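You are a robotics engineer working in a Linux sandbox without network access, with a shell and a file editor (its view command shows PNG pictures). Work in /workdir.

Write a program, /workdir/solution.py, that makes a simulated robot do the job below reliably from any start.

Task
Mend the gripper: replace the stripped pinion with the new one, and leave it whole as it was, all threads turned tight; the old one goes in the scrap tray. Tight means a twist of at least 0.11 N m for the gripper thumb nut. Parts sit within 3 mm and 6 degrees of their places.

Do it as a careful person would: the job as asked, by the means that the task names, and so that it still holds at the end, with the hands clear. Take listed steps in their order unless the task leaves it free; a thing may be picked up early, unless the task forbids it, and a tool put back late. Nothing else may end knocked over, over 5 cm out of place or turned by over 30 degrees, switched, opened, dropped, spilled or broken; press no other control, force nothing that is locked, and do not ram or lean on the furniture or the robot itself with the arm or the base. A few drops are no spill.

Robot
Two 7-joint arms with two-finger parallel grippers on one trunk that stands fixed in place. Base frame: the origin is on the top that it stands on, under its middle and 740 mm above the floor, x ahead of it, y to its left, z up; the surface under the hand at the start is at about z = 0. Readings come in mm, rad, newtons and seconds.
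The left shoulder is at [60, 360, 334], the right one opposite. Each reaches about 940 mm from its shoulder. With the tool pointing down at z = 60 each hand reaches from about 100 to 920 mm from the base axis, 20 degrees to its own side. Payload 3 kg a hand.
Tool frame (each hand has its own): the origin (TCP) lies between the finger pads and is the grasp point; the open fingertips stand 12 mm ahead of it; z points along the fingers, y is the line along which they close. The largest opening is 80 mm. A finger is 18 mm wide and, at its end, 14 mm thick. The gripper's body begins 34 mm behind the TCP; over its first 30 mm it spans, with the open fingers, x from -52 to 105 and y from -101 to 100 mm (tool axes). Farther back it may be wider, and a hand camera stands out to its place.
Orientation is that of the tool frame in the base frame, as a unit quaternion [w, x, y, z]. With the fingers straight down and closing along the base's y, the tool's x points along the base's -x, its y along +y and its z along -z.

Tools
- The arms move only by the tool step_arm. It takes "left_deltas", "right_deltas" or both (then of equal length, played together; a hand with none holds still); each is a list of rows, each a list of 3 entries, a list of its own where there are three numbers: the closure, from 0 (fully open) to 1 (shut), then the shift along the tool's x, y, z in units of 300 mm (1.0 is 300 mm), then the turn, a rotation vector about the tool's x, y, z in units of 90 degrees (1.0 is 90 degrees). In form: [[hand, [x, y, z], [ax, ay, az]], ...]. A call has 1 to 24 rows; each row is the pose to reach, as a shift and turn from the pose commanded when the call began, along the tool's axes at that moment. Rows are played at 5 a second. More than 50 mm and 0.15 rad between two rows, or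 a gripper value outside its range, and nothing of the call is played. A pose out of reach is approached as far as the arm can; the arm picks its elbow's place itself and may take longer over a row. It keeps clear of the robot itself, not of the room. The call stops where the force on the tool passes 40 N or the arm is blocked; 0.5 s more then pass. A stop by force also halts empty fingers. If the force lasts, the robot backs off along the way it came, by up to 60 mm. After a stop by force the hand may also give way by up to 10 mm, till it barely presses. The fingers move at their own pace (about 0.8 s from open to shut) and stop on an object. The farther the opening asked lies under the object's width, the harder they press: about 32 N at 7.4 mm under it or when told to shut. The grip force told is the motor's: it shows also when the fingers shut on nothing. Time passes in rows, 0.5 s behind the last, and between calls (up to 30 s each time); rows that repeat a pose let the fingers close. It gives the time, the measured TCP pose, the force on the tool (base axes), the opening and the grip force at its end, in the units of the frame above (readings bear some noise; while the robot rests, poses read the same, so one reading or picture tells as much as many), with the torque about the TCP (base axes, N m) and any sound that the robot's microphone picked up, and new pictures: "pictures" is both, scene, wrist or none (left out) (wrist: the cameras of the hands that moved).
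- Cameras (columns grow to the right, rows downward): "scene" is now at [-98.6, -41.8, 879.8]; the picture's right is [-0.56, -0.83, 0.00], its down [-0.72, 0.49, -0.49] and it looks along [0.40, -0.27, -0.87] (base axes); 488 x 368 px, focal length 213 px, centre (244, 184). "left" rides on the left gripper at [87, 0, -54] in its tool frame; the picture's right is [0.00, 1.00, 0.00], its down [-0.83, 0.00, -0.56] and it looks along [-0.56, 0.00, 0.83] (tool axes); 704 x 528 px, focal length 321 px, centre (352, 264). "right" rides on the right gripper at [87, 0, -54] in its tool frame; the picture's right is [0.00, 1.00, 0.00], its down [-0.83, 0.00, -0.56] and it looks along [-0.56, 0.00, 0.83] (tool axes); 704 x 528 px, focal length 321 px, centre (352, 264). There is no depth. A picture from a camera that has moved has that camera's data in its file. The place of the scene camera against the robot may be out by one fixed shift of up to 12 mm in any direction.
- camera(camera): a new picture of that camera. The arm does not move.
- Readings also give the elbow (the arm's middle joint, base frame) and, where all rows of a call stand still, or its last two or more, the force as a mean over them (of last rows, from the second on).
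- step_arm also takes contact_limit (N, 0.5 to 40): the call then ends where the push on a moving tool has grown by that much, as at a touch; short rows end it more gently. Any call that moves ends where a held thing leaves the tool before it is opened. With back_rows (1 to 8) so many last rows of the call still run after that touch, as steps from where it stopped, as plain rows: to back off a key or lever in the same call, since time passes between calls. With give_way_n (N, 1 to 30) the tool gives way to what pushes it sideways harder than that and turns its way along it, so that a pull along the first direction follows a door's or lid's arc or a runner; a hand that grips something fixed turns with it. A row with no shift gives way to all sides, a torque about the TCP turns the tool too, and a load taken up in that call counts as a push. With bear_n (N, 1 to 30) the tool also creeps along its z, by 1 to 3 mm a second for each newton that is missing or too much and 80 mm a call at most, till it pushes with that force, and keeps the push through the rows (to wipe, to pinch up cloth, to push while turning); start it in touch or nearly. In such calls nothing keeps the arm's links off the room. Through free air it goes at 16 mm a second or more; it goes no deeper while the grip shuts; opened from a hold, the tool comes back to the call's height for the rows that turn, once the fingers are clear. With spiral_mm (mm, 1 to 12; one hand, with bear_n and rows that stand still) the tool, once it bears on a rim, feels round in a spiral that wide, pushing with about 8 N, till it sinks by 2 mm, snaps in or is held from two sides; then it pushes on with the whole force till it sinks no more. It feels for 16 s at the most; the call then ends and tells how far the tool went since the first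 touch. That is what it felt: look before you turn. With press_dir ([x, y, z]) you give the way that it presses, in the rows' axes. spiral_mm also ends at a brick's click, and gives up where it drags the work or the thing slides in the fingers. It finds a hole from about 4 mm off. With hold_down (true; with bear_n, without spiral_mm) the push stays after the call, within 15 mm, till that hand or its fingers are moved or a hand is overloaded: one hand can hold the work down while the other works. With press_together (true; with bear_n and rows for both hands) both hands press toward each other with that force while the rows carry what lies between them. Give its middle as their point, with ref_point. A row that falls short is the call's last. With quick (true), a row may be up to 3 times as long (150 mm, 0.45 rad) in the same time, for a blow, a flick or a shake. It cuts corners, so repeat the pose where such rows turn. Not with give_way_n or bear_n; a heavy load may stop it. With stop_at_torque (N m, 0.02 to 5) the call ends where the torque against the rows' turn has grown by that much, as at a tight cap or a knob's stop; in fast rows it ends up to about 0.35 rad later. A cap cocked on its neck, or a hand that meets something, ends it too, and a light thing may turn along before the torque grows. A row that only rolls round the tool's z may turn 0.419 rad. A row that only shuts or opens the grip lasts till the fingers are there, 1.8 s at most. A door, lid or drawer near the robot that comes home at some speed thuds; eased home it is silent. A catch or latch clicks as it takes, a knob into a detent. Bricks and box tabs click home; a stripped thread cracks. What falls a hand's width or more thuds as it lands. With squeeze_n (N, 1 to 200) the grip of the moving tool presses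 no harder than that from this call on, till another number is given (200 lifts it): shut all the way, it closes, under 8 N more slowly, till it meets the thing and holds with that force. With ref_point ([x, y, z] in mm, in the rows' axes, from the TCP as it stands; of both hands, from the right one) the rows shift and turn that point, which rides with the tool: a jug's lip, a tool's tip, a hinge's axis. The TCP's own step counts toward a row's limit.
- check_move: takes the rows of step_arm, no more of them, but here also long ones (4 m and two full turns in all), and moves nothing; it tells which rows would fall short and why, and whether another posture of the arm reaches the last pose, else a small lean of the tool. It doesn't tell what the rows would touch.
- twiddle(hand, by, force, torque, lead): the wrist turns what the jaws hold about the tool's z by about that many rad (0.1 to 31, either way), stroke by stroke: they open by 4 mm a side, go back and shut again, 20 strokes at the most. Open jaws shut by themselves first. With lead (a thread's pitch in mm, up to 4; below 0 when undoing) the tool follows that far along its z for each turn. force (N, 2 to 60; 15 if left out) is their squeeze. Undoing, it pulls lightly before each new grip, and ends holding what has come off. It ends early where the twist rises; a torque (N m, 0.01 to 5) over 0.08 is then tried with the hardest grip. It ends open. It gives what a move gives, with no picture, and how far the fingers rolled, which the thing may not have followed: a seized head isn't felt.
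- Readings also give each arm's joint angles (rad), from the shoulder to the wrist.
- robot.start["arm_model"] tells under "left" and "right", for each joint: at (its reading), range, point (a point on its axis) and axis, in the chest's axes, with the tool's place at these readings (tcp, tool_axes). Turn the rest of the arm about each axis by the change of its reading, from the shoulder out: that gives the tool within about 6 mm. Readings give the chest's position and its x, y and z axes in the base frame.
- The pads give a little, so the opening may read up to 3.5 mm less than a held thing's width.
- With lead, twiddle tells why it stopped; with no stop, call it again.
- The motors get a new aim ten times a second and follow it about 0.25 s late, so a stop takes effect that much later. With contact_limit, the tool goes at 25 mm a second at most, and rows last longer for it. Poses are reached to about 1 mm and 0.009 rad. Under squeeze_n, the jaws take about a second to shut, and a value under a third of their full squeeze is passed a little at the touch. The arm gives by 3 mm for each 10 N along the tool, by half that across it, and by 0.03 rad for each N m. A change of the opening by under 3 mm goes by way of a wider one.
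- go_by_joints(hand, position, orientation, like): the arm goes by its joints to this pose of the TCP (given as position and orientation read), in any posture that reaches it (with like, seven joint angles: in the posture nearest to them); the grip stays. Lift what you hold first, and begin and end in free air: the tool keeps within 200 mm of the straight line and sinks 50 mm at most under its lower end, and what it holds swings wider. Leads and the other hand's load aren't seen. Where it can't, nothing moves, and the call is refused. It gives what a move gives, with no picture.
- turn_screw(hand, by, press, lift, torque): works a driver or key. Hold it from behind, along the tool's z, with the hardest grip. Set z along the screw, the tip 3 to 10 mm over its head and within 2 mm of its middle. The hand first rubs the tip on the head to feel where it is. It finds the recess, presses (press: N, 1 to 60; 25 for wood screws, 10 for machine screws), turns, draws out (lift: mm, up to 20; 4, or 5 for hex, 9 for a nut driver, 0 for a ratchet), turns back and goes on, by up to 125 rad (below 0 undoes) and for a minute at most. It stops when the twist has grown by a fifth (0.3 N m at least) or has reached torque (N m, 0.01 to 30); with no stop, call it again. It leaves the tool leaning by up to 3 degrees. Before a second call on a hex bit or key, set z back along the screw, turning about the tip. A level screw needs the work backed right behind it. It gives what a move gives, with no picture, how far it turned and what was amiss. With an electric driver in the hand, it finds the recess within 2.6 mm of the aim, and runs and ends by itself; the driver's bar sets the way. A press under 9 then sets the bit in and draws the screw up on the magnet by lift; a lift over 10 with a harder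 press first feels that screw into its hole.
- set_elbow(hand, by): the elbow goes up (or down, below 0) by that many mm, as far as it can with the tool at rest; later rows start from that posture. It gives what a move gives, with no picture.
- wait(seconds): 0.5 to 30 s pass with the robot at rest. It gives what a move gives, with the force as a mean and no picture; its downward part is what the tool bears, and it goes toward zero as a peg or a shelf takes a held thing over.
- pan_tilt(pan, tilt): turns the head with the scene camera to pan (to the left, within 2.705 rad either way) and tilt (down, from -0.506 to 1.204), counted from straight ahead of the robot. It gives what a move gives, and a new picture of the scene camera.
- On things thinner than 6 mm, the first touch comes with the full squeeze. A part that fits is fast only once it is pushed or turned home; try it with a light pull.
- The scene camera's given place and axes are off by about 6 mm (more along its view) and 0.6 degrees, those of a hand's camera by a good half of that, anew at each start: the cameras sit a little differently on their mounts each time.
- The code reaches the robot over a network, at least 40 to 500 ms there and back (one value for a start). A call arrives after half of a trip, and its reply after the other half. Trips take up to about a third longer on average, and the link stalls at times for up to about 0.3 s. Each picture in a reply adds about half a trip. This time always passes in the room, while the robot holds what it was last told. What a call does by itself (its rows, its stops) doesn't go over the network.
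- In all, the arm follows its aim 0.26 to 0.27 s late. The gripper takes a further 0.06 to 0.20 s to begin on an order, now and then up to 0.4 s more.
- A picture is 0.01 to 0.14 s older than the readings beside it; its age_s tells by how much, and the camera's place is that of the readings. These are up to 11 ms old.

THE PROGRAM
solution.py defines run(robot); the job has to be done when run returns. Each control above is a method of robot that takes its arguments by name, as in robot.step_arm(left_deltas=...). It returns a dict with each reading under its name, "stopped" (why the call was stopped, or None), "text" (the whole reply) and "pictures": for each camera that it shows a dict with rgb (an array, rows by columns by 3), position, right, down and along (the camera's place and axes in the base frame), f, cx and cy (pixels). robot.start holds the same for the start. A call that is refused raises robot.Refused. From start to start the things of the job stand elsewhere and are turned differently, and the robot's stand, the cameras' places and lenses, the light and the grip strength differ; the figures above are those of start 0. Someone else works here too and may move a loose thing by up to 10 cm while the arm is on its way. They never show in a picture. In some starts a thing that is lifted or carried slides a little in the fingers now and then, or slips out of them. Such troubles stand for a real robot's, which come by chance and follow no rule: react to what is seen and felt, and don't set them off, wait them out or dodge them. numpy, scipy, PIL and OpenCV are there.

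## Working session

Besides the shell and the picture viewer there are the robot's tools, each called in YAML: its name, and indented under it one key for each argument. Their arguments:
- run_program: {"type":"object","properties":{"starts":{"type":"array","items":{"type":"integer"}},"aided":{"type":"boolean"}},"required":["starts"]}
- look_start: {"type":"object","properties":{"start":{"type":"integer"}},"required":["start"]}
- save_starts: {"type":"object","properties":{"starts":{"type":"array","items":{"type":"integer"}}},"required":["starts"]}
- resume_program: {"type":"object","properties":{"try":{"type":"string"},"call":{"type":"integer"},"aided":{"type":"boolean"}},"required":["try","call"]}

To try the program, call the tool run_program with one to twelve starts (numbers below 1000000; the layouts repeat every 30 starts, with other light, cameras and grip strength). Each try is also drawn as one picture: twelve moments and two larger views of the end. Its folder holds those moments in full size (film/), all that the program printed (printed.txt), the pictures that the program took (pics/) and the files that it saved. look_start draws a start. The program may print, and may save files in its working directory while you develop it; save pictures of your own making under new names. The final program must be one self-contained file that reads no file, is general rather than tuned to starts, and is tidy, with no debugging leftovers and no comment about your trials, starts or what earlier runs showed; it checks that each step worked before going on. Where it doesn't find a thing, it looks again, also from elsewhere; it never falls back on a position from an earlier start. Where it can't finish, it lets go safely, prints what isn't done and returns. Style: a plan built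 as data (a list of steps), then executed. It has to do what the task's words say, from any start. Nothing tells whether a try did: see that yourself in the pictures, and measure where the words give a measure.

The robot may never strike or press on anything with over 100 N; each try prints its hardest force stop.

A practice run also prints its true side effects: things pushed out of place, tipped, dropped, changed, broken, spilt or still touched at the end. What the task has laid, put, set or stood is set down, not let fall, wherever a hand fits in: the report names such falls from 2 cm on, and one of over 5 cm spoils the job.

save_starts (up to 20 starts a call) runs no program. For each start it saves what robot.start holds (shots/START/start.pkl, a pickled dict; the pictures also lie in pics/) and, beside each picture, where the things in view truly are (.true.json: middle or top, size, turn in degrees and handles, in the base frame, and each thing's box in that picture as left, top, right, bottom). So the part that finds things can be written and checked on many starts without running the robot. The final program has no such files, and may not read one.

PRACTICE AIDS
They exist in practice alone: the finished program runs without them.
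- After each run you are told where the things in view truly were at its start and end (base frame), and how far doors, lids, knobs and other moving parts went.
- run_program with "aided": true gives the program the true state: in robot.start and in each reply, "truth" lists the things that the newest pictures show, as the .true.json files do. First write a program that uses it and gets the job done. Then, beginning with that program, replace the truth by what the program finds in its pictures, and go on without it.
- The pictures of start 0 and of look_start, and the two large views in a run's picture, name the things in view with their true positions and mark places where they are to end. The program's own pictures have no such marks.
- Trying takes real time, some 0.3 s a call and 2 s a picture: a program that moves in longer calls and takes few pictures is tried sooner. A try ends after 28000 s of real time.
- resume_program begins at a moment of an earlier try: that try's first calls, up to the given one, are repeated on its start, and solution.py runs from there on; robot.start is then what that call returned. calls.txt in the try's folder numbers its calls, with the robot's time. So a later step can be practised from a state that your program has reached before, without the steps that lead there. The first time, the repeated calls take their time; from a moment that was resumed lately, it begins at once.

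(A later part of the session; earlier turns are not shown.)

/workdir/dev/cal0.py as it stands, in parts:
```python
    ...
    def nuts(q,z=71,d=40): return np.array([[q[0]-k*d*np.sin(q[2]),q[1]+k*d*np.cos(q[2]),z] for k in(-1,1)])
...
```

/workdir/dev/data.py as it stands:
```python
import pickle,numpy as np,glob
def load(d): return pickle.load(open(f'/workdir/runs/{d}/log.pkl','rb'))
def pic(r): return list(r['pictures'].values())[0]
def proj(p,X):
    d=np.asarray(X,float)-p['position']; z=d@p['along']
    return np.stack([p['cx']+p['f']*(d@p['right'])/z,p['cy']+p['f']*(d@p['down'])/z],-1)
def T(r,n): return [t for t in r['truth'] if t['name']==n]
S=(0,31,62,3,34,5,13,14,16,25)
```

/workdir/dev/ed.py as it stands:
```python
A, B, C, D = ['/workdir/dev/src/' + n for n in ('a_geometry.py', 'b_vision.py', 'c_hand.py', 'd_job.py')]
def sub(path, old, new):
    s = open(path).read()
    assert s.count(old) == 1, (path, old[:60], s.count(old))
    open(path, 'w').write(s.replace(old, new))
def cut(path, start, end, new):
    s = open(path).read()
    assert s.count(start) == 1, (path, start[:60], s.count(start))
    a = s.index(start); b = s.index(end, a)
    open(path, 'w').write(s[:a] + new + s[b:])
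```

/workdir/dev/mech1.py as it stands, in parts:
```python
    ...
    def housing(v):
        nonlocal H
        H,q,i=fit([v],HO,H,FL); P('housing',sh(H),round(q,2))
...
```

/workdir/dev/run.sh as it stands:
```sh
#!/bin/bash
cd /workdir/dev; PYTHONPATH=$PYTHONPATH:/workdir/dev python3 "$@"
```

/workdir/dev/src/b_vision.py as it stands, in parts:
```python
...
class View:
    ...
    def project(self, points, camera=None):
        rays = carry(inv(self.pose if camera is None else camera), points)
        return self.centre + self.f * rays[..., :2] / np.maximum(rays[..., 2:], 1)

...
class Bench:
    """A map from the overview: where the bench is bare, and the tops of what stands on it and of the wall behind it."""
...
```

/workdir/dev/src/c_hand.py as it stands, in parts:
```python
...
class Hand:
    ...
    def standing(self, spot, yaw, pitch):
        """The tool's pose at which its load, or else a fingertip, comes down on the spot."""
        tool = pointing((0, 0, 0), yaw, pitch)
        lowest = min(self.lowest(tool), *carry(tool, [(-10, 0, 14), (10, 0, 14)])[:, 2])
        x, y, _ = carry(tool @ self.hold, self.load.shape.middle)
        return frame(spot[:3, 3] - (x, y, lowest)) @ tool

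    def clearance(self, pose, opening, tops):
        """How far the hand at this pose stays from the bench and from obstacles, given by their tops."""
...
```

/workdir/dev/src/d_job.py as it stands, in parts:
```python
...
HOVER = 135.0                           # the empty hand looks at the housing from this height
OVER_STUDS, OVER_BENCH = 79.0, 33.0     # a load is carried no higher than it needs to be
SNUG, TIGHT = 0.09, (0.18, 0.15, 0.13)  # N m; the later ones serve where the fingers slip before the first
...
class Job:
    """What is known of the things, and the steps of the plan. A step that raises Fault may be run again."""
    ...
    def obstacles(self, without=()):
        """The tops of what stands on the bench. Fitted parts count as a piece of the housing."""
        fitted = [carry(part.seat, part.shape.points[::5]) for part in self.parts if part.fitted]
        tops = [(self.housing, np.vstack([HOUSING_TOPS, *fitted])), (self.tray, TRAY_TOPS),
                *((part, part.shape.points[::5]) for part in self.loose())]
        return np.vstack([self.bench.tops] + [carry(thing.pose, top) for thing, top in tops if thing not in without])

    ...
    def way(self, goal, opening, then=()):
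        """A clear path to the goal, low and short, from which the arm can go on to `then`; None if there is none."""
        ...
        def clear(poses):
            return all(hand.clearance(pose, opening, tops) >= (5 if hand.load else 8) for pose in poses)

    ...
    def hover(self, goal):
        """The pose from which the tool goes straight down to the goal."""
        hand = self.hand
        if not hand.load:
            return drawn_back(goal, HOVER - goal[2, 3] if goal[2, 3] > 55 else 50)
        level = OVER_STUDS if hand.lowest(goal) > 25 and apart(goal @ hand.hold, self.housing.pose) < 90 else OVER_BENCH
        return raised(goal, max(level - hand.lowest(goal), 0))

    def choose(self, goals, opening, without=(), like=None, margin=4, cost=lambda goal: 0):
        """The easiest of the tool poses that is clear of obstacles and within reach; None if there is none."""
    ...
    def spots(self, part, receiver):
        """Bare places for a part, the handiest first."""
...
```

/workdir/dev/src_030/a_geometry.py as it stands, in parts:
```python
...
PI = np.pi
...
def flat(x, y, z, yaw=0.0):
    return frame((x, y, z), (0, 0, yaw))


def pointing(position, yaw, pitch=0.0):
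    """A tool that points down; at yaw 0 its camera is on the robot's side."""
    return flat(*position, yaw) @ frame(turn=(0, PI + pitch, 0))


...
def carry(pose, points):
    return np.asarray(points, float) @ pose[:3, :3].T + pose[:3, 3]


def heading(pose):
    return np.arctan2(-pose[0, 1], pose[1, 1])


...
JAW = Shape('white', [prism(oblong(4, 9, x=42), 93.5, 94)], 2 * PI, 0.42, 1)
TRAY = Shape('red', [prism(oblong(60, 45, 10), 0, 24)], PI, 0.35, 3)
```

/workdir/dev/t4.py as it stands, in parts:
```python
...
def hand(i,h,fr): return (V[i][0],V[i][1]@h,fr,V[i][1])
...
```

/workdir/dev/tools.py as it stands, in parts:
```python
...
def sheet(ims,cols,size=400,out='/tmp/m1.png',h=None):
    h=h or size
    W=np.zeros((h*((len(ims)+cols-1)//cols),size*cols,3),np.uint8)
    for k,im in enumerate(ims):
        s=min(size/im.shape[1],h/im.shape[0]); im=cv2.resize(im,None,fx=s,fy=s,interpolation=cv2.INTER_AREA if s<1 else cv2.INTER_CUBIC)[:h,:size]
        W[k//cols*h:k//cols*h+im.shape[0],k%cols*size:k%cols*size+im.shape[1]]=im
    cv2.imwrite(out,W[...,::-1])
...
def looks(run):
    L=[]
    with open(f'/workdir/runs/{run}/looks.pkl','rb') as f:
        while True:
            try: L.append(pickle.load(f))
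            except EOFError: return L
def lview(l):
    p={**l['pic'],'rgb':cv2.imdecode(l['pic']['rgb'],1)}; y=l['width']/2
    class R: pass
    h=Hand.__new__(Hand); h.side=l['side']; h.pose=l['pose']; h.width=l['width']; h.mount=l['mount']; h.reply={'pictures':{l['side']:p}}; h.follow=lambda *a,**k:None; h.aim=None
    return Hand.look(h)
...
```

run_program:
  starts: [31,33,45,57,38,36]
  aided: true

```text
start 31: the program ran to its end; ended at 1335 s after 1000 calls; force stops 0; side effects: none; picture: runs/031_start31/film.png
truly, at the start (base frame, mm): gripper housing middle [302.0, -53.0, 33.0], turned -117.0 degrees; gripper jaw middle [288.0, -62.0, 65.0], turned -117.0 degrees; gripper jaw middle [315.0, -45.0, 65.0], turned 63.0 degrees; pinion middle [140.0, -175.0, 12.0], turned 50.0 degrees; bearing bridge middle [302.0, -53.0, 51.0], turned -117.0 degrees; gripper thumb nut middle [266.0, -35.0, 63.0], turned -117.0 degrees; gripper thumb nut middle [337.0, -72.0, 63.0], turned -117.0 degrees; grip scrap tray top [262.0, -230.0, 4.0], turned -164.0 degrees; gripper leaflet middle [493.0, -269.0, 133.0], turned -90.0 degrees; scrap tray middle [262.0, -230.0, 12.0], turned -164.0 degrees; pinion board middle [290.0, 132.0, 7.0], turned -110.0 degrees
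truly, at the end (base frame, mm): gripper housing middle [305.0, -48.0, 33.0], turned -118.0 degrees; gripper jaw middle [291.0, -56.0, 65.0], turned -118.0 degrees; gripper jaw middle [318.0, -40.0, 65.0], turned 61.0 degrees; pinion middle [305.0, -48.0, 48.0], turned 32.0 degrees; bearing bridge middle [305.0, -48.0, 51.0], turned -118.0 degrees; gripper thumb nut middle [269.0, -29.0, 63.0], turned -8.0 degrees; gripper thumb nut middle [340.0, -67.0, 63.0], turned 7.0 degrees; stripped pinion middle [244.0, -237.0, 16.0], turned -116.0 degrees; grip scrap tray top [262.0, -230.0, 4.0], turned -164.0 degrees
The gripper is mended, and the stripped pinion is in the scrap tray.

start 33: the program ran to its end; ended at 1334 s after 1102 calls; force stops 4, the hardest at 45 N; side effects: none; picture: runs/031_start33/film.png
truly, at the start (base frame, mm): gripper housing middle [317.0, 46.0, 33.0], turned -77.0 degrees; gripper jaw middle [312.0, 31.0, 65.0], turned -77.0 degrees; gripper jaw middle [322.0, 61.0, 65.0], turned 103.0 degrees; pinion middle [313.0, 392.0, 12.0], turned 135.0 degrees; bearing bridge middle [317.0, 46.0, 51.0], turned -77.0 degrees; gripper thumb nut middle [278.0, 37.0, 63.0], turned -77.0 degrees; grip scrap tray top [389.0, -225.0, 4.0], turned -95.0 degrees; gripper leaflet middle [591.0, 64.0, 133.0], turned -83.0 degrees; scrap tray middle [389.0, -225.0, 12.0], turned -95.0 degrees; pinion board middle [370.0, 282.0, 7.0], turned -94.0 degrees
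truly, at the end (base frame, mm): gripper housing middle [283.0, -9.0, 33.0], turned -77.0 degrees; gripper jaw middle [278.0, -24.0, 65.0], turned -77.0 degrees; gripper jaw middle [287.0, 7.0, 65.0], turned 102.0 degrees; pinion middle [283.0, -8.0, 48.0], turned -168.0 degrees; bearing bridge middle [283.0, -9.0, 51.0], turned -78.0 degrees; gripper thumb nut middle [244.0, -17.0, 63.0], turned 86.0 degrees; gripper thumb nut middle [322.0, 0.0, 63.0], turned 24.0 degrees; stripped pinion middle [389.0, -224.0, 16.0], turned -76.0 degrees; grip scrap tray top [389.0, -225.0, 4.0], turned -95.0 degrees; scrap tray middle [389.0, -225.0, 12.0], turned -95.0 degrees
Could not take off the second thumb nut: stopped in row 17 (right hand): the force on the tool passed its limit at 40 N (the readings are fro
Could not free the hand: stopped in row 1 (right hand): the force on the tool passed its limit at 45 N (the readings are from
Could not free the hand: stopped in row 1 (right hand): the force on the tool passed its limit at 44 N (the readings are from
The gripper is mended, and the stripped pinion is in the scrap tray.

start 45: the program ran to its end; ended at 1199 s after 877 calls; force stops 0; side effects: none; picture: runs/031_start45/film.png
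truly, at the start (base frame, mm): gripper housing middle [309.0, -292.0, 33.0], turned -127.0 degrees; gripper jaw middle [295.0, -298.0, 65.0], turned -127.0 degrees; gripper jaw middle [324.0, -286.0, 65.0], turned 53.0 degrees; pinion middle [417.0, -92.0, 12.0], turned -154.0 degrees; bearing bridge middle [309.0, -292.0, 51.0], turned -127.0 degrees; gripper thumb nut middle [277.0, -268.0, 63.0], turned -127.0 degrees; gripper thumb nut middle [341.0, -316.0, 63.0], turned -127.0 degrees; stripped pinion middle [309.0, -292.0, 48.0], turned -127.0 degrees; grip scrap tray top [400.0, -499.0, 4.0], turned -110.0 degrees; gripper leaflet middle [573.0, -166.0, 133.0], turned -93.0 degrees; scrap tray middle [400.0, -499.0, 12.0], turned -110.0 degrees; pinion board middle [353.0, 36.0, 7.0], turned -89.0 degrees
truly, at the end (base frame, mm): gripper housing middle [308.0, -292.0, 33.0], turned -132.0 degrees; gripper jaw middle [293.0, -297.0, 65.0], turned -132.0 degrees; gripper jaw middle [323.0, -287.0, 65.0], turned 47.0 degrees; pinion middle [308.0, -292.0, 48.0], turned -134.0 degrees; bearing bridge middle [308.0, -292.0, 51.0], turned -132.0 degrees; gripper thumb nut middle [278.0, -265.0, 63.0], turned -120.0 degrees; gripper thumb nut middle [338.0, -319.0, 63.0], turned 39.0 degrees; stripped pinion middle [404.0, -477.0, 16.0], turned 131.0 degrees; grip scrap tray top [400.0, -499.0, 4.0], turned -110.0 degrees
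The gripper is mended, and the stripped pinion is in the scrap tray.

start 57: the program ran to its end; ended at 965 s after 784 calls; force stops 0; side effects: none; picture: runs/031_start57/film.png
truly, at the start (base frame, mm): gripper housing middle [360.0, -152.0, 33.0], turned -124.0 degrees; gripper jaw middle [346.0, -159.0, 65.0], turned -124.0 degrees; gripper jaw middle [375.0, -146.0, 65.0], turned 56.0 degrees; pinion middle [330.0, 140.0, 20.0], turned -109.0 degrees; bearing bridge middle [360.0, -152.0, 51.0], turned -124.0 degrees; gripper thumb nut middle [327.0, -130.0, 63.0], turned -124.0 degrees; gripper thumb nut middle [394.0, -175.0, 63.0], turned -124.0 degrees; grip scrap tray top [344.0, -410.0, 4.0], turned -76.0 degrees; gripper leaflet middle [595.0, -76.0, 133.0], turned -88.0 degrees; scrap tray middle [344.0, -410.0, 12.0], turned -76.0 degrees; pinion board middle [345.0, 110.0, 7.0], turned -87.0 degrees
truly, at the end (base frame, mm): gripper housing middle [358.0, -154.0, 33.0], turned -124.0 degrees; gripper jaw middle [344.0, -161.0, 65.0], turned -125.0 degrees; gripper jaw middle [372.0, -147.0, 65.0], turned 55.0 degrees; pinion middle [358.0, -154.0, 48.0], turned -157.0 degrees; bearing bridge middle [358.0, -154.0, 51.0], turned -125.0 degrees; gripper thumb nut middle [325.0, -131.0, 63.0], turned 35.0 degrees; gripper thumb nut middle [391.0, -176.0, 63.0], turned 38.0 degrees; stripped pinion middle [343.0, -394.0, 16.0], turned -108.0 degrees; grip scrap tray top [344.0, -410.0, 4.0], turned -76.0 degrees
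The gripper is mended, and the stripped pinion is in the scrap tray.

start 38: the program ran to its end; ended at 1044 s after 895 calls; force stops 0; side effects: none; picture: runs/031_start38/film.png
truly, at the start (base frame, mm): gripper housing middle [333.0, -118.0, 33.0], turned -81.0 degrees; gripper jaw middle [327.0, -133.0, 65.0], turned -81.0 degrees; gripper jaw middle [338.0, -104.0, 65.0], turned 99.0 degrees; pinion middle [278.0, 67.0, 20.0], turned 168.0 degrees; bearing bridge middle [333.0, -118.0, 51.0], turned -81.0 degrees; gripper thumb nut middle [293.0, -125.0, 63.0], turned -81.0 degrees; gripper thumb nut middle [372.0, -112.0, 63.0], turned -81.0 degrees; grip scrap tray top [255.0, -387.0, 4.0], turned -68.0 degrees; gripper leaflet middle [540.0, -232.0, 133.0], turned -91.0 degrees; scrap tray middle [255.0, -387.0, 12.0], turned -68.0 degrees; pinion board middle [313.0, 97.0, 7.0], turned -100.0 degrees
truly, at the end (base frame, mm): gripper housing middle [329.0, -125.0, 33.0], turned -80.0 degrees; gripper jaw middle [323.0, -140.0, 65.0], turned -81.0 degrees; gripper jaw middle [334.0, -110.0, 65.0], turned 100.0 degrees; pinion middle [329.0, -125.0, 48.0], turned -82.0 degrees; bearing bridge middle [329.0, -125.0, 51.0], turned -81.0 degrees; gripper thumb nut middle [289.0, -132.0, 63.0], turned 77.0 degrees; gripper thumb nut middle [368.0, -119.0, 63.0], turned 79.0 degrees; stripped pinion middle [249.0, -373.0, 16.0], turned -93.0 degrees; grip scrap tray top [255.0, -387.0, 4.0], turned -68.0 degrees
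Could not put the stripped pinion in the scrap tray: a pose was out of reach
The gripper is mended, and the stripped pinion is in the scrap tray.

start 36: the program ran to its end; ended at 1017 s after 831 calls; force stops 0; side effects: none; picture: runs/031_start36/film.png
truly, at the start (base frame, mm): gripper housing middle [248.0, 20.0, 33.0], turned -105.0 degrees; gripper jaw middle [237.0, 9.0, 65.0], turned -105.0 degrees; gripper jaw middle [260.0, 31.0, 65.0], turned 75.0 degrees; pinion middle [374.0, 96.0, 12.0], turned -120.0 degrees; bearing bridge middle [248.0, 20.0, 51.0], turned -105.0 degrees; gripper thumb nut middle [210.0, 30.0, 63.0], turned -105.0 degrees; gripper thumb nut middle [287.0, 9.0, 63.0], turned -105.0 degrees; grip scrap tray top [331.0, -148.0, 4.0], turned 80.0 degrees; gripper leaflet middle [605.0, -72.0, 133.0], turned -82.0 degrees; pinion board middle [363.0, 233.0, 7.0], turned -75.0 degrees; scrap tray middle [331.0, -148.0, 12.0], turned 80.0 degrees
truly, at the end (base frame, mm): gripper housing middle [259.0, 27.0, 33.0], turned -106.0 degrees; gripper jaw middle [248.0, 16.0, 65.0], turned -105.0 degrees; gripper jaw middle [270.0, 38.0, 65.0], turned 73.0 degrees; pinion middle [260.0, 27.0, 48.0], turned -169.0 degrees; bearing bridge middle [259.0, 27.0, 51.0], turned -106.0 degrees; gripper thumb nut middle [221.0, 38.0, 63.0], turned 86.0 degrees; gripper thumb nut middle [298.0, 16.0, 63.0], turned 69.0 degrees; stripped pinion middle [334.0, -145.0, 16.0], turned -69.0 degrees; grip scrap tray top [331.0, -148.0, 4.0], turned 80.0 degrees; gripper leaflet middle [605.0, -72.0, 133.0], turned -82.0 degrees; scrap tray middle [331.0, -148.0, 12.0], turned 80.0 degrees
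The gripper is mended, and the stripped pinion is in the scrap tray.
```

```bash
cd /workdir/dev; python3 sm.py 031; n=$(grep -n "FAULT" ../runs/031_start33/out.txt | head -1 | cut -d: -f1); sed -n "$((n-22)),$((n+28))p" ../runs/031_start33/out.txt | sed 's/   */ /g' | cut -c1-200
```

```text
start31 L J[-0.1 -0. ] [toftn] [tostn 1.4] +3 J[-3.7 -2.6] shift J[ 0.1 -2.7] shift J[0.1 0.4] J[0.1 0.5] rub:softn@76.7 [softn] [sostn 1.4] -7 [tftn] [tstn 1.4] -6 J[ 0.4 -0.6] shift +13 J[ 0.2 -0.6] JOINTS 1331.2s  (6.0 0.2 0.0 y-0.8 t0)
start33 R J[ 0.2 -0.1] [toftn] [toftn] halt e +6 [tostn] F! F! F! JOINTS -37 e J[13.3 13.2] shift e +22 J[13.8 7.7] shift e e +7 J[3.6 7.9] shift e J[ 3.4 -0.9] shift e e J[ 0.2 -0.9] e rub:pinp@61.7 e e J[-0.7 -0.8] JOINTS e rub:softn@76.2 e e [softn] e e e e e e e e e e e e e rub:sostn@75.9 e e [sostn] -14 [tftn] [tstn] J[-1.2 -2.4] shift +15 J[-1.3 -1.7] shift J[-1.3 0. ] shift J[ 0.7 -0. ] JOINTS 1332.5s  (-45.3 45.3 0.0 y-0.1 t0)
start36 R J[ 0.3 -0.2] [toftn] e +11 [tostn] +6 J[ 0.6 -0.3] shift e e -14 J[ 0.7 -0.8] rub:pinp@65.8 rub:pinp@63.0 e e J[-0.5 -0.5] rub:pobb@61.4 rub:softn@76.6 [softn] -3 [sostn] -7 [tftn] [tstn] J[ 0.2 -1.9] shift +6 J[ 0.3 -0.6] JOINTS 1015.2s  (9.7 -8.7 0.0 y-0.6 t0)
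start38 L J[ 0. -0.1] [toftn] [tostn 1.8] +6 F! JOINTS J[-0.5 -0.3] J[-0.6 -0.2] [softn] [sostn 2.4] [tftn] [tstn 2.4] J[-1.6 -1.5] shift J[ 0.4 -1.4] shift J[ 0.4 -0.4] JOINTS 1043.1s  (-6.2 5.2 0.0 y0.6 t0)
start45 L J[-0.1 -0. ] [toftn] [tostn] +6 JOINTS JOINTS J[-0.4 -0.7] rub:pinp@63.6 J[-1.2 -1.3] rub:softn@76.8 [softn] -7 [sostn] -4 [tftn] +3 [tstn] J[-1.5 -1.5] shift J[-1.5 0.3] shift J[0.1 0.4] JOINTS 1197.1s  (-0.4 1.0 0.0 y-5.0 t0)
start57 L J[-0.4 0. ] [toftn] [tostn] +6 J[-1.4 -0.2] J[-1.3 -0.3] [softn] [sostn] -4 [tftn] [tstn] J[-1.9 -0.1] shift J[-0.1 -0.2] JOINTS 964.4s  (-2.8 1.3 0.0 y-0.5 t0)
 214.3 c152 Fz 0.04 z 78.9
 219.2 c155 Fz -0.21 z 82.1
 219.2 c155 is_free -> True depth 6
 221.6 c157 lift first thumb nut (277.4 37.9 64.1 y152.2 t0) -> None w22.8 hold[-0. 0. 18.] inhand0 lean0
 221.6 c157 put_down 
 228.2 c161 check_hold . -> None q0.53 #14 hold[-0.1 -0. 17.6] err[-0.5 -0.3 0.3] y0 T0
 231.6 c163 ! {'contact_limit': 2.5} row 6 (right hand): the force on the tool changed b [174.5, 75.1, 18.5] yaw 0.40 F [0.8, 0.2, 0.5] w 22.8
 234.4 c165 let_go -> None 
 235.3 c166 track first thumb nut . -> True q1.00 #15 (175.4 76.0 0.0 y22.7 t0) err[-0.6 1. -0. ] y0 T0 
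 235.3 c166 STEP take off the second thumb nut [1.557, 0.281, -0.209]
 235.3 c166 remove second thumb nut
 235.3 c166 unscrew second thumb nut
 238.7 c170 track gripper housing . -> True q0.64 #16 (314.4 51.7 0.0 y109.0 t0) err[-0.6 0.7 -0. ] y0 T0 jaws[-13.1, 12.3]
 238.7 c170 check_seat second thumb nut . -> -6.28 q0.96 #16 err[-0.8 0.7 5.9] y0 T0
 253.8 c201 span -0.6..2.6 top 71.0 z 73.3
 266.0 c211 track gripper housing . -> True q0.63 #17 (314.5 51.9 0.0 y110.1 t0) err[-0.5 0.9 -0. ] y0 T0 jaws[-13.2, 12.9]
 386.6 c278 Fz 0.05 z 78.6
 391.2 c281 Fz -0.01 z 83.6
 391.2 c281 is_free -> True depth 7
 393.5 c283 lift second thumb nut (353.6 64.6 65.6 y54.5 t0) -> None w22.9 hold[ 0. 0. 18.] inhand0 lean0
 393.5 c283 put_down 
 398.0 c286 ! {} row 17 (right hand): the force on the tool passed i [308.8, -120.2, 60.9] yaw 1.57 F [-0.3, 1.6, 3.4] w 22.9
 398.0 c286 FAULT take off the second thumb nut stopped in row 17 (right hand): the force on the tool passed its limit at 40 N (the readings are from after the stop); the commanded pose is now the mea
 398.0 c286 recover 
 398.0 c286 put_down 
 399.3 c289 ! {} row 1 (right hand): the force on the tool passed it [311.5, -120.3, 58.5] yaw 1.58 F [0.0, 0.0, 0.9] w 22.9
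 399.3 c289 FAULT free the hand stopped in row 1 (right hand): the force on the tool passed its limit at 45 N (the readings are from after the stop); the commanded pose is now the measured one
 399.3 c289 recover 
 399.3 c289 put_down 
 401.2 c293 check_hold . -> None q0.64 #18 hold[-0.1 0. 16.9] err[ 0.1 -0.7 1.5] y0 T2
 402.2 c294 ! {'contact_limit': 4} row 2 (right hand): the force on the tool changed b [312.5, -119.8, 58.5] yaw 1.57 F [0.6, -0.8, 9.1] w 22.9
 403.4 c295 ! {} row 1 (right hand): the force on the tool passed it [312.5, -119.2, 58.4] yaw 1.57 F [0.1, -0.4, 1.9] w 22.9
 403.4 c295 FAULT free the hand stopped in row 1 (right hand): the force on the tool passed its limit at 44 N (the readings are from after the stop); the commanded pose is now the measured one
 403.4 c295 recover 
 403.4 c295 put_down 
 409.0 c299 check_hold . -> None q0.48 #19 hold[-0.3 0. 17.2] err[-0.8 -0.4 0.8] y0 T1
 412.2 c301 ! {'contact_limit': 2.5} row 5 (right hand): the force on the tool changed b [173.9, 149.5, 18.0] yaw 0.39 F [0.2, 0.4, 1.2] w 22.9
 414.9 c303 let_go -> None 
 415.7 c304 track second thumb nut . -> True q1.00 #20 (174.7 150.4 0.0 y22.5 t0) err[-0.3 0.4 -0.1] y0 T0 
 415.7 c304 retreat 
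 420.6 c307 joints [0.255, -0.492, -0.216, 2.426, -0.11, 1.199, 0.101] [0.0, -0.487, 0.0, 2.436, 0.0, 1.194, -0.002] 
 420.6 c307 STEP take off the second thumb nut [0.0, -0.487, 0.0]
 420.6 c307 remove second thumb nut
 420.6 c307 STEP take off the bearing bridge [0.0, -0.487, 0.0]
 420.6 c307 remove bearing bridge
 420.6 c307 take_out bearing bridge
 426.7 c311 track gripper housing . -> True q0.65 #21 (291.2 -27.2 0.0 y72.8 t0) err[-0.8 0.8 -0. ] y-0 T0 jaws[-27.2, 25.9]
 429.5 c315 track gripper housing . -> True q0.50 #22 (291.0 -27.7 0.0 y72.8 t0) err[-1. 0.3 -0. ] y-0 T0 jaws[-26.7, 26.4]
 443.4 c327 lift bearing bridge (291.0 -27.7 47.0 y162.8 t0) -> None w26.9 hold[26.9 0. 16.4] inhand0 lean0
 443.4 c327 put_down 
 451.2 c332 check_hold . -> None q0.40 #23 hold[25.7 0. 17.9] err[ 0.3 -0.2 -0.9] y1 T0
```

```bash
cd /workdir/dev; n=$(grep -n "FAULT" ../runs/031_start38/out.txt | head -1 | cut -d: -f1); sed -n "$((n-16)),$((n+22))p" ../runs/031_start38/out.txt | sed 's/   */ /g' | cut -c1-200; echo; grep -h "track scrap tray" ../runs/031_*/out.txt | sed 's/   */ /g' | cut -c1-150
```

```text
 408.8 c320 take_out bearing bridge
 412.1 c324 track gripper housing . -> True q0.62 #20 (334.0 -124.8 0.0 y102.9 t0) err[-0. 0.2 -0. ] y-0 T0 jaws[-13.9, 13.4]
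 425.2 c336 lift bearing bridge (334.0 -124.8 47.0 y-167.1 t0) -> None w27.1 hold[26.8 0. 16.2] inhand0 lean0
 425.2 c336 put_down 
 429.9 c340 check_hold . -> None q0.48 #21 hold[26.6 0. 17.3] err[ 0. -0.2 -1.3] y1 T0
 433.6 c342 ! {'contact_limit': 2.5} row 7 (left hand): the force on the tool changed by [229.7, -214.1, 16.8] yaw 0.39 F [0.2, -0.4, 0.5] w 27.1
 436.4 c344 let_go -> None 
 437.1 c345 track bearing bridge . -> True q0.89 #22 (204.8 -224.7 0.0 y-157.7 t0) err[-0.2 0.3 -0.1] y0 T0 
 437.1 c345 STEP put the stripped pinion in the scrap tray [1.904, 0.688, -0.621]
 437.1 c345 scrap stripped pinion
 437.1 c345 take_out stripped pinion
 440.6 c349 track gripper housing . -> True q0.73 #23 (333.7 -124.6 0.0 y102.9 t0) err[-0.3 0.4 -0. ] y-0 T0 jaws[-14.2, 13.1]
 456.5 c364 lift stripped pinion (333.7 -124.6 36.0 y102.9 t0) -> None w14.8 hold[-0.1 0. 26.8] inhand0 lean0
 463.8 c368 track scrap tray . -> True q0.59 #24 (256.1 -389.2 0.0 y112.5 t0) err[ 1.1 -2.2 0. ] y0 T0 
 468.7 c370 ! {'contact_limit': 2.5} row 6 (left hand): the force on the tool changed by [248.4, -372.7, 30.3] yaw -0.65 F [-0.4, 0.8, 0.3] w 14.7
 471.3 c372 ! {} [249.1, -371.9, 74.8] yaw -0.65 F [0.8, -0.5, 0.0] w 26.5
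 471.3 c372 FAULT put the stripped pinion in the scrap tray a pose was out of reach
 471.3 c372 recover 
 472.2 c373 retreat 
 472.2 c374 x : row 1, 2 (row 1: the arm would meet the other arm; short by 21.0 mm and 0.0 rad; another posture of the arm reaches the la
 472.2 c375 x : row 1, 2, 3, 4, 5, 6, 7 (row 1: the arm would meet the other arm; short by 40.0 mm and 0.0 rad; another posture of the arm
 477.0 c378 joints [0.841, 1.152, 1.424, 0.771, -1.171, 1.772, 0.969] [0.014, -0.492, -0.014, 2.438, -0.003, 1.19, 0.005] 
 477.0 c378 STEP put the stripped pinion in the scrap tray [0.014, -0.492, -0.014]
 477.0 c378 scrap stripped pinion
 477.0 c379 x : row 14, 15 (row 14: the arm would meet the other arm; short by 54.0 mm and 0.07 rad; no clear posture reaches the last pos
 477.0 c380 x : row 15 (row 15: the arm would meet the other arm; short by 29.0 mm and 0.0 rad; no clear posture reaches the last pose fro
 477.0 c381 x : row 14, 15 (row 14: the arm would meet the other arm; short by 28.0 mm and 0.017 rad; no clear posture reaches the last po
 477.0 c382 x : row 15 (row 15: the arm would meet the other arm; short by 29.0 mm and 0.0 rad; no clear posture reaches the last pose fro
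 477.0 c383 x : row 15 (row 15: the arm would meet the other arm; short by 29.0 mm and 0.0 rad; no clear posture reaches the last pose fro
 477.0 c384 x : row 14, 15, 16 (row 14: the arm would meet the other arm; short by 65.0 mm and 0.105 rad; no clear posture reaches the las
 487.5 c387 track scrap tray . -> True q0.51 #25 (254.4 -388.3 0.0 y110.4 t0) err[-0.6 -1.3 0. ] y-2 T0 
 487.5 c387 in_tray stripped pinion -> True 
 487.5 c387 STEP put in the new pinion [0.738, 0.565, 0.48]
 487.5 c387 mesh new pinion
 487.5 c387 remove new pinion
 487.5 c387 find new pinion
 499.2 c396 examine new pinion [277.9 70.5 0. ] -> True q0.88 #28 (277.5 67.0 9.0 y17.5 t1) err[-0.5 0.1 1. ] y-0 T0 rel[199. 11. 20.] 
 499.2 c396 restore 
 505.1 c400 track gripper housing . -> True q0.74 #29 (334.3 -125.1 0.0 y102.8 t0) err[ 0.3 -0.1 -0. ] y-0 T0 jaws[-13.6, 12.6]

 561.0 c391 track scrap tray . -> False q0.31 #24 (261.8 -230.4 0.0 y15.0 t0) err[-0.2 -0.4 0. ] y-1 T0 
 566.2 c397 track scrap tray . -> True q0.73 #26 (262.5 -230.0 0.0 y16.3 t0) err[ 0.5 -0. 0. ] y0 T0 
 569.3 c401 track scrap tray . -> True q0.40 #27 (263.0 -231.0 0.0 y17.4 t0) err[ 1. -1. 0.] y1 T0 
 578.7 c408 track scrap tray . -> True q0.68 #28 (262.3 -230.0 0.0 y15.5 t0) err[0.3 0. 0. ] y-1 T0 
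 481.1 c358 track scrap tray . -> True q0.61 #26 (388.3 -224.6 0.0 y85.1 t0) err[-0.7 0.4 0. ] y0 T0 
 490.1 c365 track scrap tray . -> True q0.73 #27 (388.4 -224.7 0.0 y85.0 t0) err[-0.6 0.3 0. ] y0 T0 
 433.6 c331 track scrap tray . -> True q0.45 #24 (332.7 -144.2 0.0 y80.4 t0) err[1.7 3.8 0. ] y0 T0 
 442.4 c338 track scrap tray . -> True q0.86 #25 (331.5 -146.8 0.0 y80.3 t0) err[ 0.5 1.2 -0. ] y0 T0 
 463.8 c368 track scrap tray . -> True q0.59 #24 (256.1 -389.2 0.0 y112.5 t0) err[ 1.1 -2.2 0. ] y0 T0 
 487.5 c387 track scrap tray . -> True q0.51 #25 (254.4 -388.3 0.0 y110.4 t0) err[-0.6 -1.3 0. ] y-2 T0 
 537.2 c370 track scrap tray . -> True q0.46 #33 (396.7 -496.5 0.0 y69.9 t0) err[-3.3 2.5 -0. ] y-0 T0 
 550.2 c377 track scrap tray . -> True q0.64 #34 (398.6 -498.2 0.0 y69.8 t0) err[-1.4 0.8 0. ] y-0 T0 
 420.7 c313 track scrap tray . -> False q0.31 #24 (342.0 -407.0 0.0 y105.0 t0) err[-2. 3. 0.] y1 T0 
 426.7 c319 track scrap tray . -> True q0.70 #26 (345.0 -412.1 0.0 y104.2 t0) err[ 1. -2.1 -0. ] y0 T0 
 430.1 c323 track scrap tray . -> True q0.50 #27 (345.6 -413.1 0.0 y104.2 t0) err[ 1.6 -3.1 -0. ] y0 T0 
 438.7 c330 track scrap tray . -> True q0.68 #28 (345.1 -412.3 0.0 y104.5 t0) err[ 1.1 -2.3 -0. ] y0 T0 
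```

```bash
cd /workdir/dev; sed -n 284,288p ../runs/031_start33/calls.txt | cut -c1-300; cat > t42.py <<'E'
from tools import *
import types
def job_at(run,call,start=3):
    d=pickle.load(open(f'/workdir/shots/{start}/start.pkl','rb'))
    class R:
        start=d; Refused=KeyError
        def check_move(s,**k): return {'text':'every row is in reach'}
    job=Job(R())
    with open(f'/workdir/runs/{run}/states.pkl','rb') as f:
        bench=pickle.load(f)
        while True:
            c,title,st=pickle.load(f)
            if c==call: break
    job.bench=Bench.__new__(Bench); job.bench.__dict__.update(bench)
    for h,x in zip(job.hands,st['hands']):
        h.__dict__.update(x); h.load=next((p for p in job.parts if p.name==x['load']),None)
    job.hand,job.worker=(next((h for h in job.hands if h.side==st[k]),None) for k in ('hand','worker'))
    job.housing.pose,job.tray.pose=st['housing'],st['tray']
    for p,x in zip(job.parts,st['parts']): p.__dict__.update(x)
    job.__dict__.update(st['job']); return job
if __name__=='__main__':
    job=job_at('031_start33',166); h=job.hand; nut=job.nuts[1]
    job.housing.pose=flat(314.5,51.9,0,np.radians(110.1))
    h.load=nut; nut.fitted=False; h.held=23; h.hold=inv(pointing((0,0,18),0)); h.aim=pointing((353.6,64.6,97),np.radians(54.5))
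    for spot in job.spots(nut,h):
        goal=job.choose([h.standing(spot,y,0) for y in np.arange(16)*PI/8],35,margin=15)
        print(spot[:2,3],goal is not None)
        if goal is not None: break
    path=job.way(job.hover(goal),23); tops=job.obstacles()
    for p in path: print(p[:3,3],round(heading(p),2),carry(inv(job.housing.pose),p[:3,3]),round(h.clearance(p,23,tops),1))
E
./run.sh t42.py
```

```text
284 393.7 s check_move
285 393.8 s check_move
286 398.0 s step_arm
287 398.1 s check_move
288 398.2 s check_move
[415. 165.] False
[ 310. -120.] True
[326.67  58.12  97.  ] 0.95 [  1.66 -13.56  97.  ] 5.4
[300.64  50.24  97.  ] 0.95 [ 3.21 13.59 97.  ] 9.0
[275.58  41.03  97.  ] 0.95 [ 3.17 40.28 97.  ] 12.0
[251.56  30.55  97.  ] 0.95 [ 1.59 66.45 97.  ] 12.0
[228.62  18.86  97.  ] 0.95 [-1.51 92.   97.  ] 24.3
[228.62  18.86  97.  ] 0.95 [-1.51 92.   97.  ] 24.3
[228.62  18.86  70.  ] 0.95 [-1.51 92.   70.  ] 10.0
[228.62  18.86  70.  ] 0.95 [-1.51 92.   70.  ] 10.0
[244.86   0.31  70.  ] 1.04 [-24.52  83.13  70.  ] 10.0
[259.57 -18.86  70.  ] 1.13 [-47.58  75.9   70.  ] 10.0
[272.75 -38.53  70.  ] 1.22 [-70.58  70.29  70.  ] 10.0
[284.38 -58.59  70.  ] 1.31 [-93.41  66.26  70.  ] 20.2
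[294.46 -78.93  70.  ] 1.39 [-115.97   63.78   70.  ] 36.5
[302.99 -99.43  70.  ] 1.48 [-138.16   62.81   70.  ] 48.2
[ 310. -120.   70.] 1.57 [-159.88   63.3    70.  ] 32.8
[ 310. -120.   70.] 1.57 [-159.88   63.3    70.  ] 32.8
[ 310. -120.   51.] 1.57 [-159.88   63.3    51.  ] 32.8
```

```bash
cd /workdir/dev; python3 sm.py 029 | grep -o "^start[0-9]*\|rub:[a-z]*" | tr '\n' ' '; echo; for r in 029 031; do echo == $r; for d in ../runs/${r}_*; do awk '/put_in/{on=1; name=$4" "$5} on&&/track gripper/{t=$0} on&&/check_hold/{print name, t, $0; on=0}' $d/out.txt | sed -E 's/ +[0-9.]+ c[0-9]+ +/ /g; s/track gripper housing . ->//; s/check_hold . -> None//; s/#[0-9]+//g; s/\([^)]*\)//; s/jaws\[[^]]*\]//; s/ +/ /g'; done | sort | head -24; done
```

```text
start60 rub:pinp rub:sostn start63 start68 start73 rub:pinp start75 rub:pinp rub:sostn start77 rub:pinp rub:softn rub:sostn start79 rub:pinp rub:sostn rub:sostn rub:sostn rub:sostn rub:sostn start82 rub:pinp start86 rub:pinp rub:pobb start87 rub:sostn 
== 029
bearing bridge True q0.43 err[ 0.3 -0.3 -0. ] y0 T0 q0.47 hold[27.6 0. 15.2] err[-0.2 0.3 0.4] y0 T0
bearing bridge True q0.49 err[ 0.1 0.6 -0. ] y0 T0 q0.42 hold[26.7 0. 15.2] err[ 0. -0.1 -0.2] y0 T0
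bearing bridge True q0.52 err[ 0.4 0.5 -0. ] y1 T0 q0.60 hold[26.9 0. 15.9] err[ 0.9 0.2 -0.4] y-0 T0
bearing bridge True q0.52 err[-0.1 -0.4 -0. ] y0 T0 q0.52 hold[26.6 0. 16.5] err[ 0.4 0.2 -1. ] y-0 T0
bearing bridge True q0.52 err[-0.8 0.3 -0. ] y-0 T0 q0.25 hold[27.2 0. 15.2] err[-0.2 1. -0.4] y0 T0
bearing bridge True q0.52 err[0.3 0.2 0. ] y-1 T0 q0.65 hold[25.8 -0. 16.6] err[-0.2 0.1 -1. ] y-1 T0
bearing bridge True q0.53 err[-0.1 0.1 -0. ] y0 T0 q0.71 hold[25.7 0. 15.2] err[ 0.5 -0.5 0. ] y-0 T0
bearing bridge True q0.53 err[-1.7 0.2 -0. ] y0 T0 q0.59 hold[26.7 0. 15.4] err[-0.2 0.5 -0.8] y-0 T0
first thumb True q0.60 err[-0.7 0.4 -0. ] y0 T0 q0.41 hold[-0.5 -0. 16. ] err[ 0.1 0.2 -0.2] y0 T0
first thumb True q0.63 err[-0.2 0.2 -0. ] y0 T0 q0.98 hold[ 0. 0. 16.8] err[ 0.4 -0. 0.3] y0 T0
first thumb True q0.69 err[-0.4 -0.3 -0. ] y0 T0 q0.87 hold[-0.2 -0. 16.2] err[-0.1 -0.4 -0.2] y0 T0
first thumb True q0.70 err[-1. -0. -0.] y-0 T0 q0.73 hold[ 0.4 0. 16.7] err[-0.5 0.4 -0.3] y0 T1
first thumb True q0.71 err[-0.6 0.4 -0. ] y-0 T0 q0.49 hold[-0.1 0. 15.7] err[-0.1 0.9 0.1] y0 T0
first thumb True q0.71 err[-1.2 0.3 -0. ] y-0 T0 q0.45 hold[ 0.2 0. 16.1] err[-0.6 0.2 -0.4] y0 T1
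first thumb True q0.72 err[ 0.7 -0.4 -0. ] y-0 T0 q0.59 hold[ 0.5 -0. 16. ] err[-0.2 0.4 0.3] y0 T0
first thumb True q0.74 err[ 0.3 0.3 -0. ] y-1 T0 q0.77 hold[ 0.2 -0. 16.2] err[ 0. -0.3 0.5] y0 T1
new pinion True q0.65 err[ 0. 0.1 -0. ] y0 T0 q0.89 hold[-0.6 -0. 26.4] err[-0. -1.1 0.1] y-0 T0
new pinion True q0.65 err[ 0.3 0.3 -0. ] y0 T0 q0.91 hold[-0.1 0. 26.1] err[-0.2 -0.6 0.5] y-1 T0
new pinion True q0.68 err[ 0.2 0.1 -0. ] y0 T0 q0.97 hold[ 0.4 0. 26.3] err[-0.1 -0.1 -0.5] y1 T0
new pinion True q0.71 err[ 0.2 -0.1 -0. ] y0 T0 q0.46 hold[ 0.1 -0. 26.7] err[ 0. 0.1 -0.1] y0 T0
new pinion True q0.71 err[-0.3 0.2 -0. ] y0 T0 q0.77 hold[-0.3 0. 25.2] err[0.2 0. 0.4] y0 T0
new pinion True q0.71 err[0.1 1. 0. ] y0 T0 q0.71 hold[-0.2 -0. 26.9] err[ 0.1 -0.2 0.6] y-0 T0
new pinion True q0.72 err[-1. 0.2 -0. ] y-0 T0 q0.23 hold[ 0.1 0. 26.8] err[ 0.4 -1.1 0. ] y0 T1
new pinion True q0.73 err[-1.1 0.8 -0. ] y-0 T0 q0.52 hold[ 0. 0. 26.3] err[ 0. -0.5 0.2] y0 T1
== 031
bearing bridge True q0.57 err[-0.5 -0.4 -0. ] y0 T0 q0.40 hold[26.9 0. 14.9] err[ 0. 0.5 -0.3] y-0 T0
bearing bridge True q0.58 err[-0.6 0.3 -0. ] y-0 T0 q0.67 hold[26.4 0. 14. ] err[-0. 0.5 0.2] y1 T0
bearing bridge True q0.59 err[ 0. 0.2 -0. ] y0 T0 q0.57 hold[27.2 -0. 14.7] err[-0.5 -0. 0.7] y-1 T0
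bearing bridge True q0.60 err[-1. 0.5 -0. ] y-0 T0 q0.62 hold[26.8 0. 16.6] err[-0.6 0.4 -0.3] y-0 T0
bearing bridge True q0.62 err[ 1. 1.1 -0. ] y-0 T0 q0.47 hold[27.8 0. 13.2] err[0. 0.2 1.8] y-0 T0
bearing bridge True q0.64 err[-0.6 0.4 -0. ] y-1 T0 q0.67 hold[26.7 -0. 16.3] err[ 0.3 -0.6 -0.6] y-0 T0
first thumb True q0.48 err[-0. 0.6 -0. ] y-0 T0 q0.91 hold[ 0. 0. 16.2] err[-0.2 0.2 -0. ] y0 T1
first thumb True q0.51 err[ 1.2 1. -0. ] y1 T0 q0.20 hold[-0. 0. 16.1] err[-0.5 0.5 0.1] y0 T0
first thumb True q0.52 err[ 0.2 0.3 -0. ] y-0 T0 q0.56 hold[ 0.2 -0. 16.3] err[ 0. 0.6 -0.1] y0 T0
first thumb True q0.56 err[-0.2 0.2 -0. ] y0 T0 q0.68 hold[ 0.1 0. 16.1] err[-0.8 0.4 -0. ] y0 T0
first thumb True q0.59 err[-1.4 1.1 0. ] y-0 T0 q0.49 hold[ 0.1 0. 14. ] err[0.5 0.2 1.9] y0 T0
first thumb True q0.62 err[-0.7 -0.3 -0. ] y-0 T0 q0.81 hold[ 0.1 0. 16.4] err[-0.6 0. 0. ] y0 T0
new pinion True q0.60 err[-0.3 -0.1 -0. ] y-0 T0 q0.63 hold[-0.3 0. 26.3] err[ 0.2 -0.2 -0.2] y-0 T1
new pinion True q0.64 err[ 1. 0.3 -0. ] y-0 T0 q0.22 hold[-0.7 0. 27. ] err[-0.4 0.4 -0. ] y-0 T0
new pinion True q0.67 err[-0.4 0. -0. ] y-0 T0 q0.68 hold[-0.3 0. 26.9] err[ 0. -0.9 0.3] y-0 T1
new pinion True q0.67 err[-0.4 0.7 -0. ] y0 T0 q0.55 hold[-0.2 -0. 27. ] err[ 0.2 -0.7 -0.5] y-1 T0
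new pinion True q0.70 err[ 0.6 -0.1 -0. ] y0 T0 q0.91 hold[-0.2 0. 27.2] err[0.7 0.1 0.5] y-1 T0
new pinion True q0.71 err[-1. 0.6 -0. ] y0 T0 q0.27 hold[-0.5 0. 25.7] err[-0.2 -0.2 -0.6] y0 T0
second thumb True q0.53 err[ 1. 0.3 -0. ] y-0 T0 q0.71 hold[ 0.3 0. 15.5] err[ 0.9 1.1 -0.4] y0 T0
second thumb True q0.57 err[-0.2 0.5 -0. ] y0 T0 q0.39 hold[-0.5 0. 15.3] err[ 0.3 0.7 -0.2] y0 T0
second thumb True q0.59 err[-0.3 -0.1 -0. ] y-0 T0 q0.90 hold[ 0.5 0. 15.5] err[ 0.2 -0.4 0.4] y0 T0
second thumb True q0.62 err[-0.3 0.5 -0. ] y-0 T0 q0.84 hold[ 0.4 -0. 15.3] err[-0.2 -0. 0.1] y0 T0
second thumb True q0.65 err[-0.7 0.6 -0. ] y-0 T0 q0.90 hold[-0.2 0. 16.5] err[-0.1 0.5 -0.1] y0 T0
second thumb True q0.66 err[ 0.1 0.2 -0. ] y-0 T0 q0.63 hold[ 0.2 -0. 16.4] err[-0.3 -0.1 -0.4] y0 T0
```

```bash
cd /workdir/dev; cat > e35.py <<'E'
from ed import *
sub(D, "OVER_STUDS, OVER_BENCH = 79.0, 33.0 ", "OVER_STUDS, OVER_BENCH = 79.0, 36.0 ")
sub(D, ">= (5 if hand.load else 8) for pose in poses)", ">= 10 for pose in poses)")
sub(A, "0, 24)], PI, 0.35, 3)", "0, 24)], PI, 0.25, 3)")
E
./run.sh e35.py; ./run.sh t42.py; cat > t43.py <<'E'
from tools import *
import os
ims=[]
for d in sorted(glob.glob('/workdir/runs/03[01]_start*')):
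    r=os.path.basename(d); n=0
    for l in looks(r):
        t=[t for t in l['truth'] if t['name']=='stripped pinion']; b=[t for t in l['truth'] if t['name']=='bearing bridge']
        if not t or l['load'] or t[0]['centre'][2]<30 or (b and norm(np.subtract(b[0]['centre'],t[0]['centre']))<40): continue
        v=lview(l); c=v.project(np.array(t[0]['centre'],float)).astype(int)
        if not(60<c[0]<640 and 60<c[1]<460) or l['pose'][2,3]>160: continue
        ims.append(np.uint8(255*(v.rgb[c[1]-60:c[1]+60,c[0]-60:c[0]+60]/255)**.7)); n+=1
        if n>=(6 if r=='030_start5' else 2): break
print(len(ims)); sheet(ims[:24],6,280)
E
./run.sh t43.py
```

```text
[415. 165.] False
[ 310. -120.] True
[353.6  64.6 116. ] 0.95 [ -1.51 -41.08 116.  ] 23.2
[353.6  64.6 135. ] 0.95 [ -1.51 -41.08 135.  ] 29.0
[353.6  64.6 135. ] 0.95 [ -1.51 -41.08 135.  ] 29.0
[351.67  39.96 135.  ] 1.03 [-23.99 -30.8  135.  ] 23.0
[348.69  15.7  135.  ] 1.11 [-45.75 -19.67 135.  ] 23.0
[344.69  -8.16 135.  ] 1.18 [-66.77  -7.71 135.  ] 23.0
[339.68 -31.56 135.  ] 1.26 [-87.03   5.03 135.  ] 23.0
[333.69 -54.48 135.  ] 1.34 [-106.49   18.54  135.  ] 41.3
[326.73 -76.88 135.  ] 1.42 [-125.14   32.77  135.  ] 66.3
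[318.82 -98.73 135.  ] 1.49 [-142.94   47.71  135.  ] 70.0
[ 310. -120.  135.] 1.57 [-159.88   63.3   135.  ] 75.0
[ 310. -120.  135.] 1.57 [-159.88   63.3   135.  ] 75.0
[ 310. -120.  108.] 1.57 [-159.88   63.3   108.  ] 66.0
[ 310. -120.   81.] 1.57 [-159.88   63.3    81.  ] 39.0
[ 310. -120.   54.] 1.57 [-159.88   63.3    54.  ] 32.8
16
```

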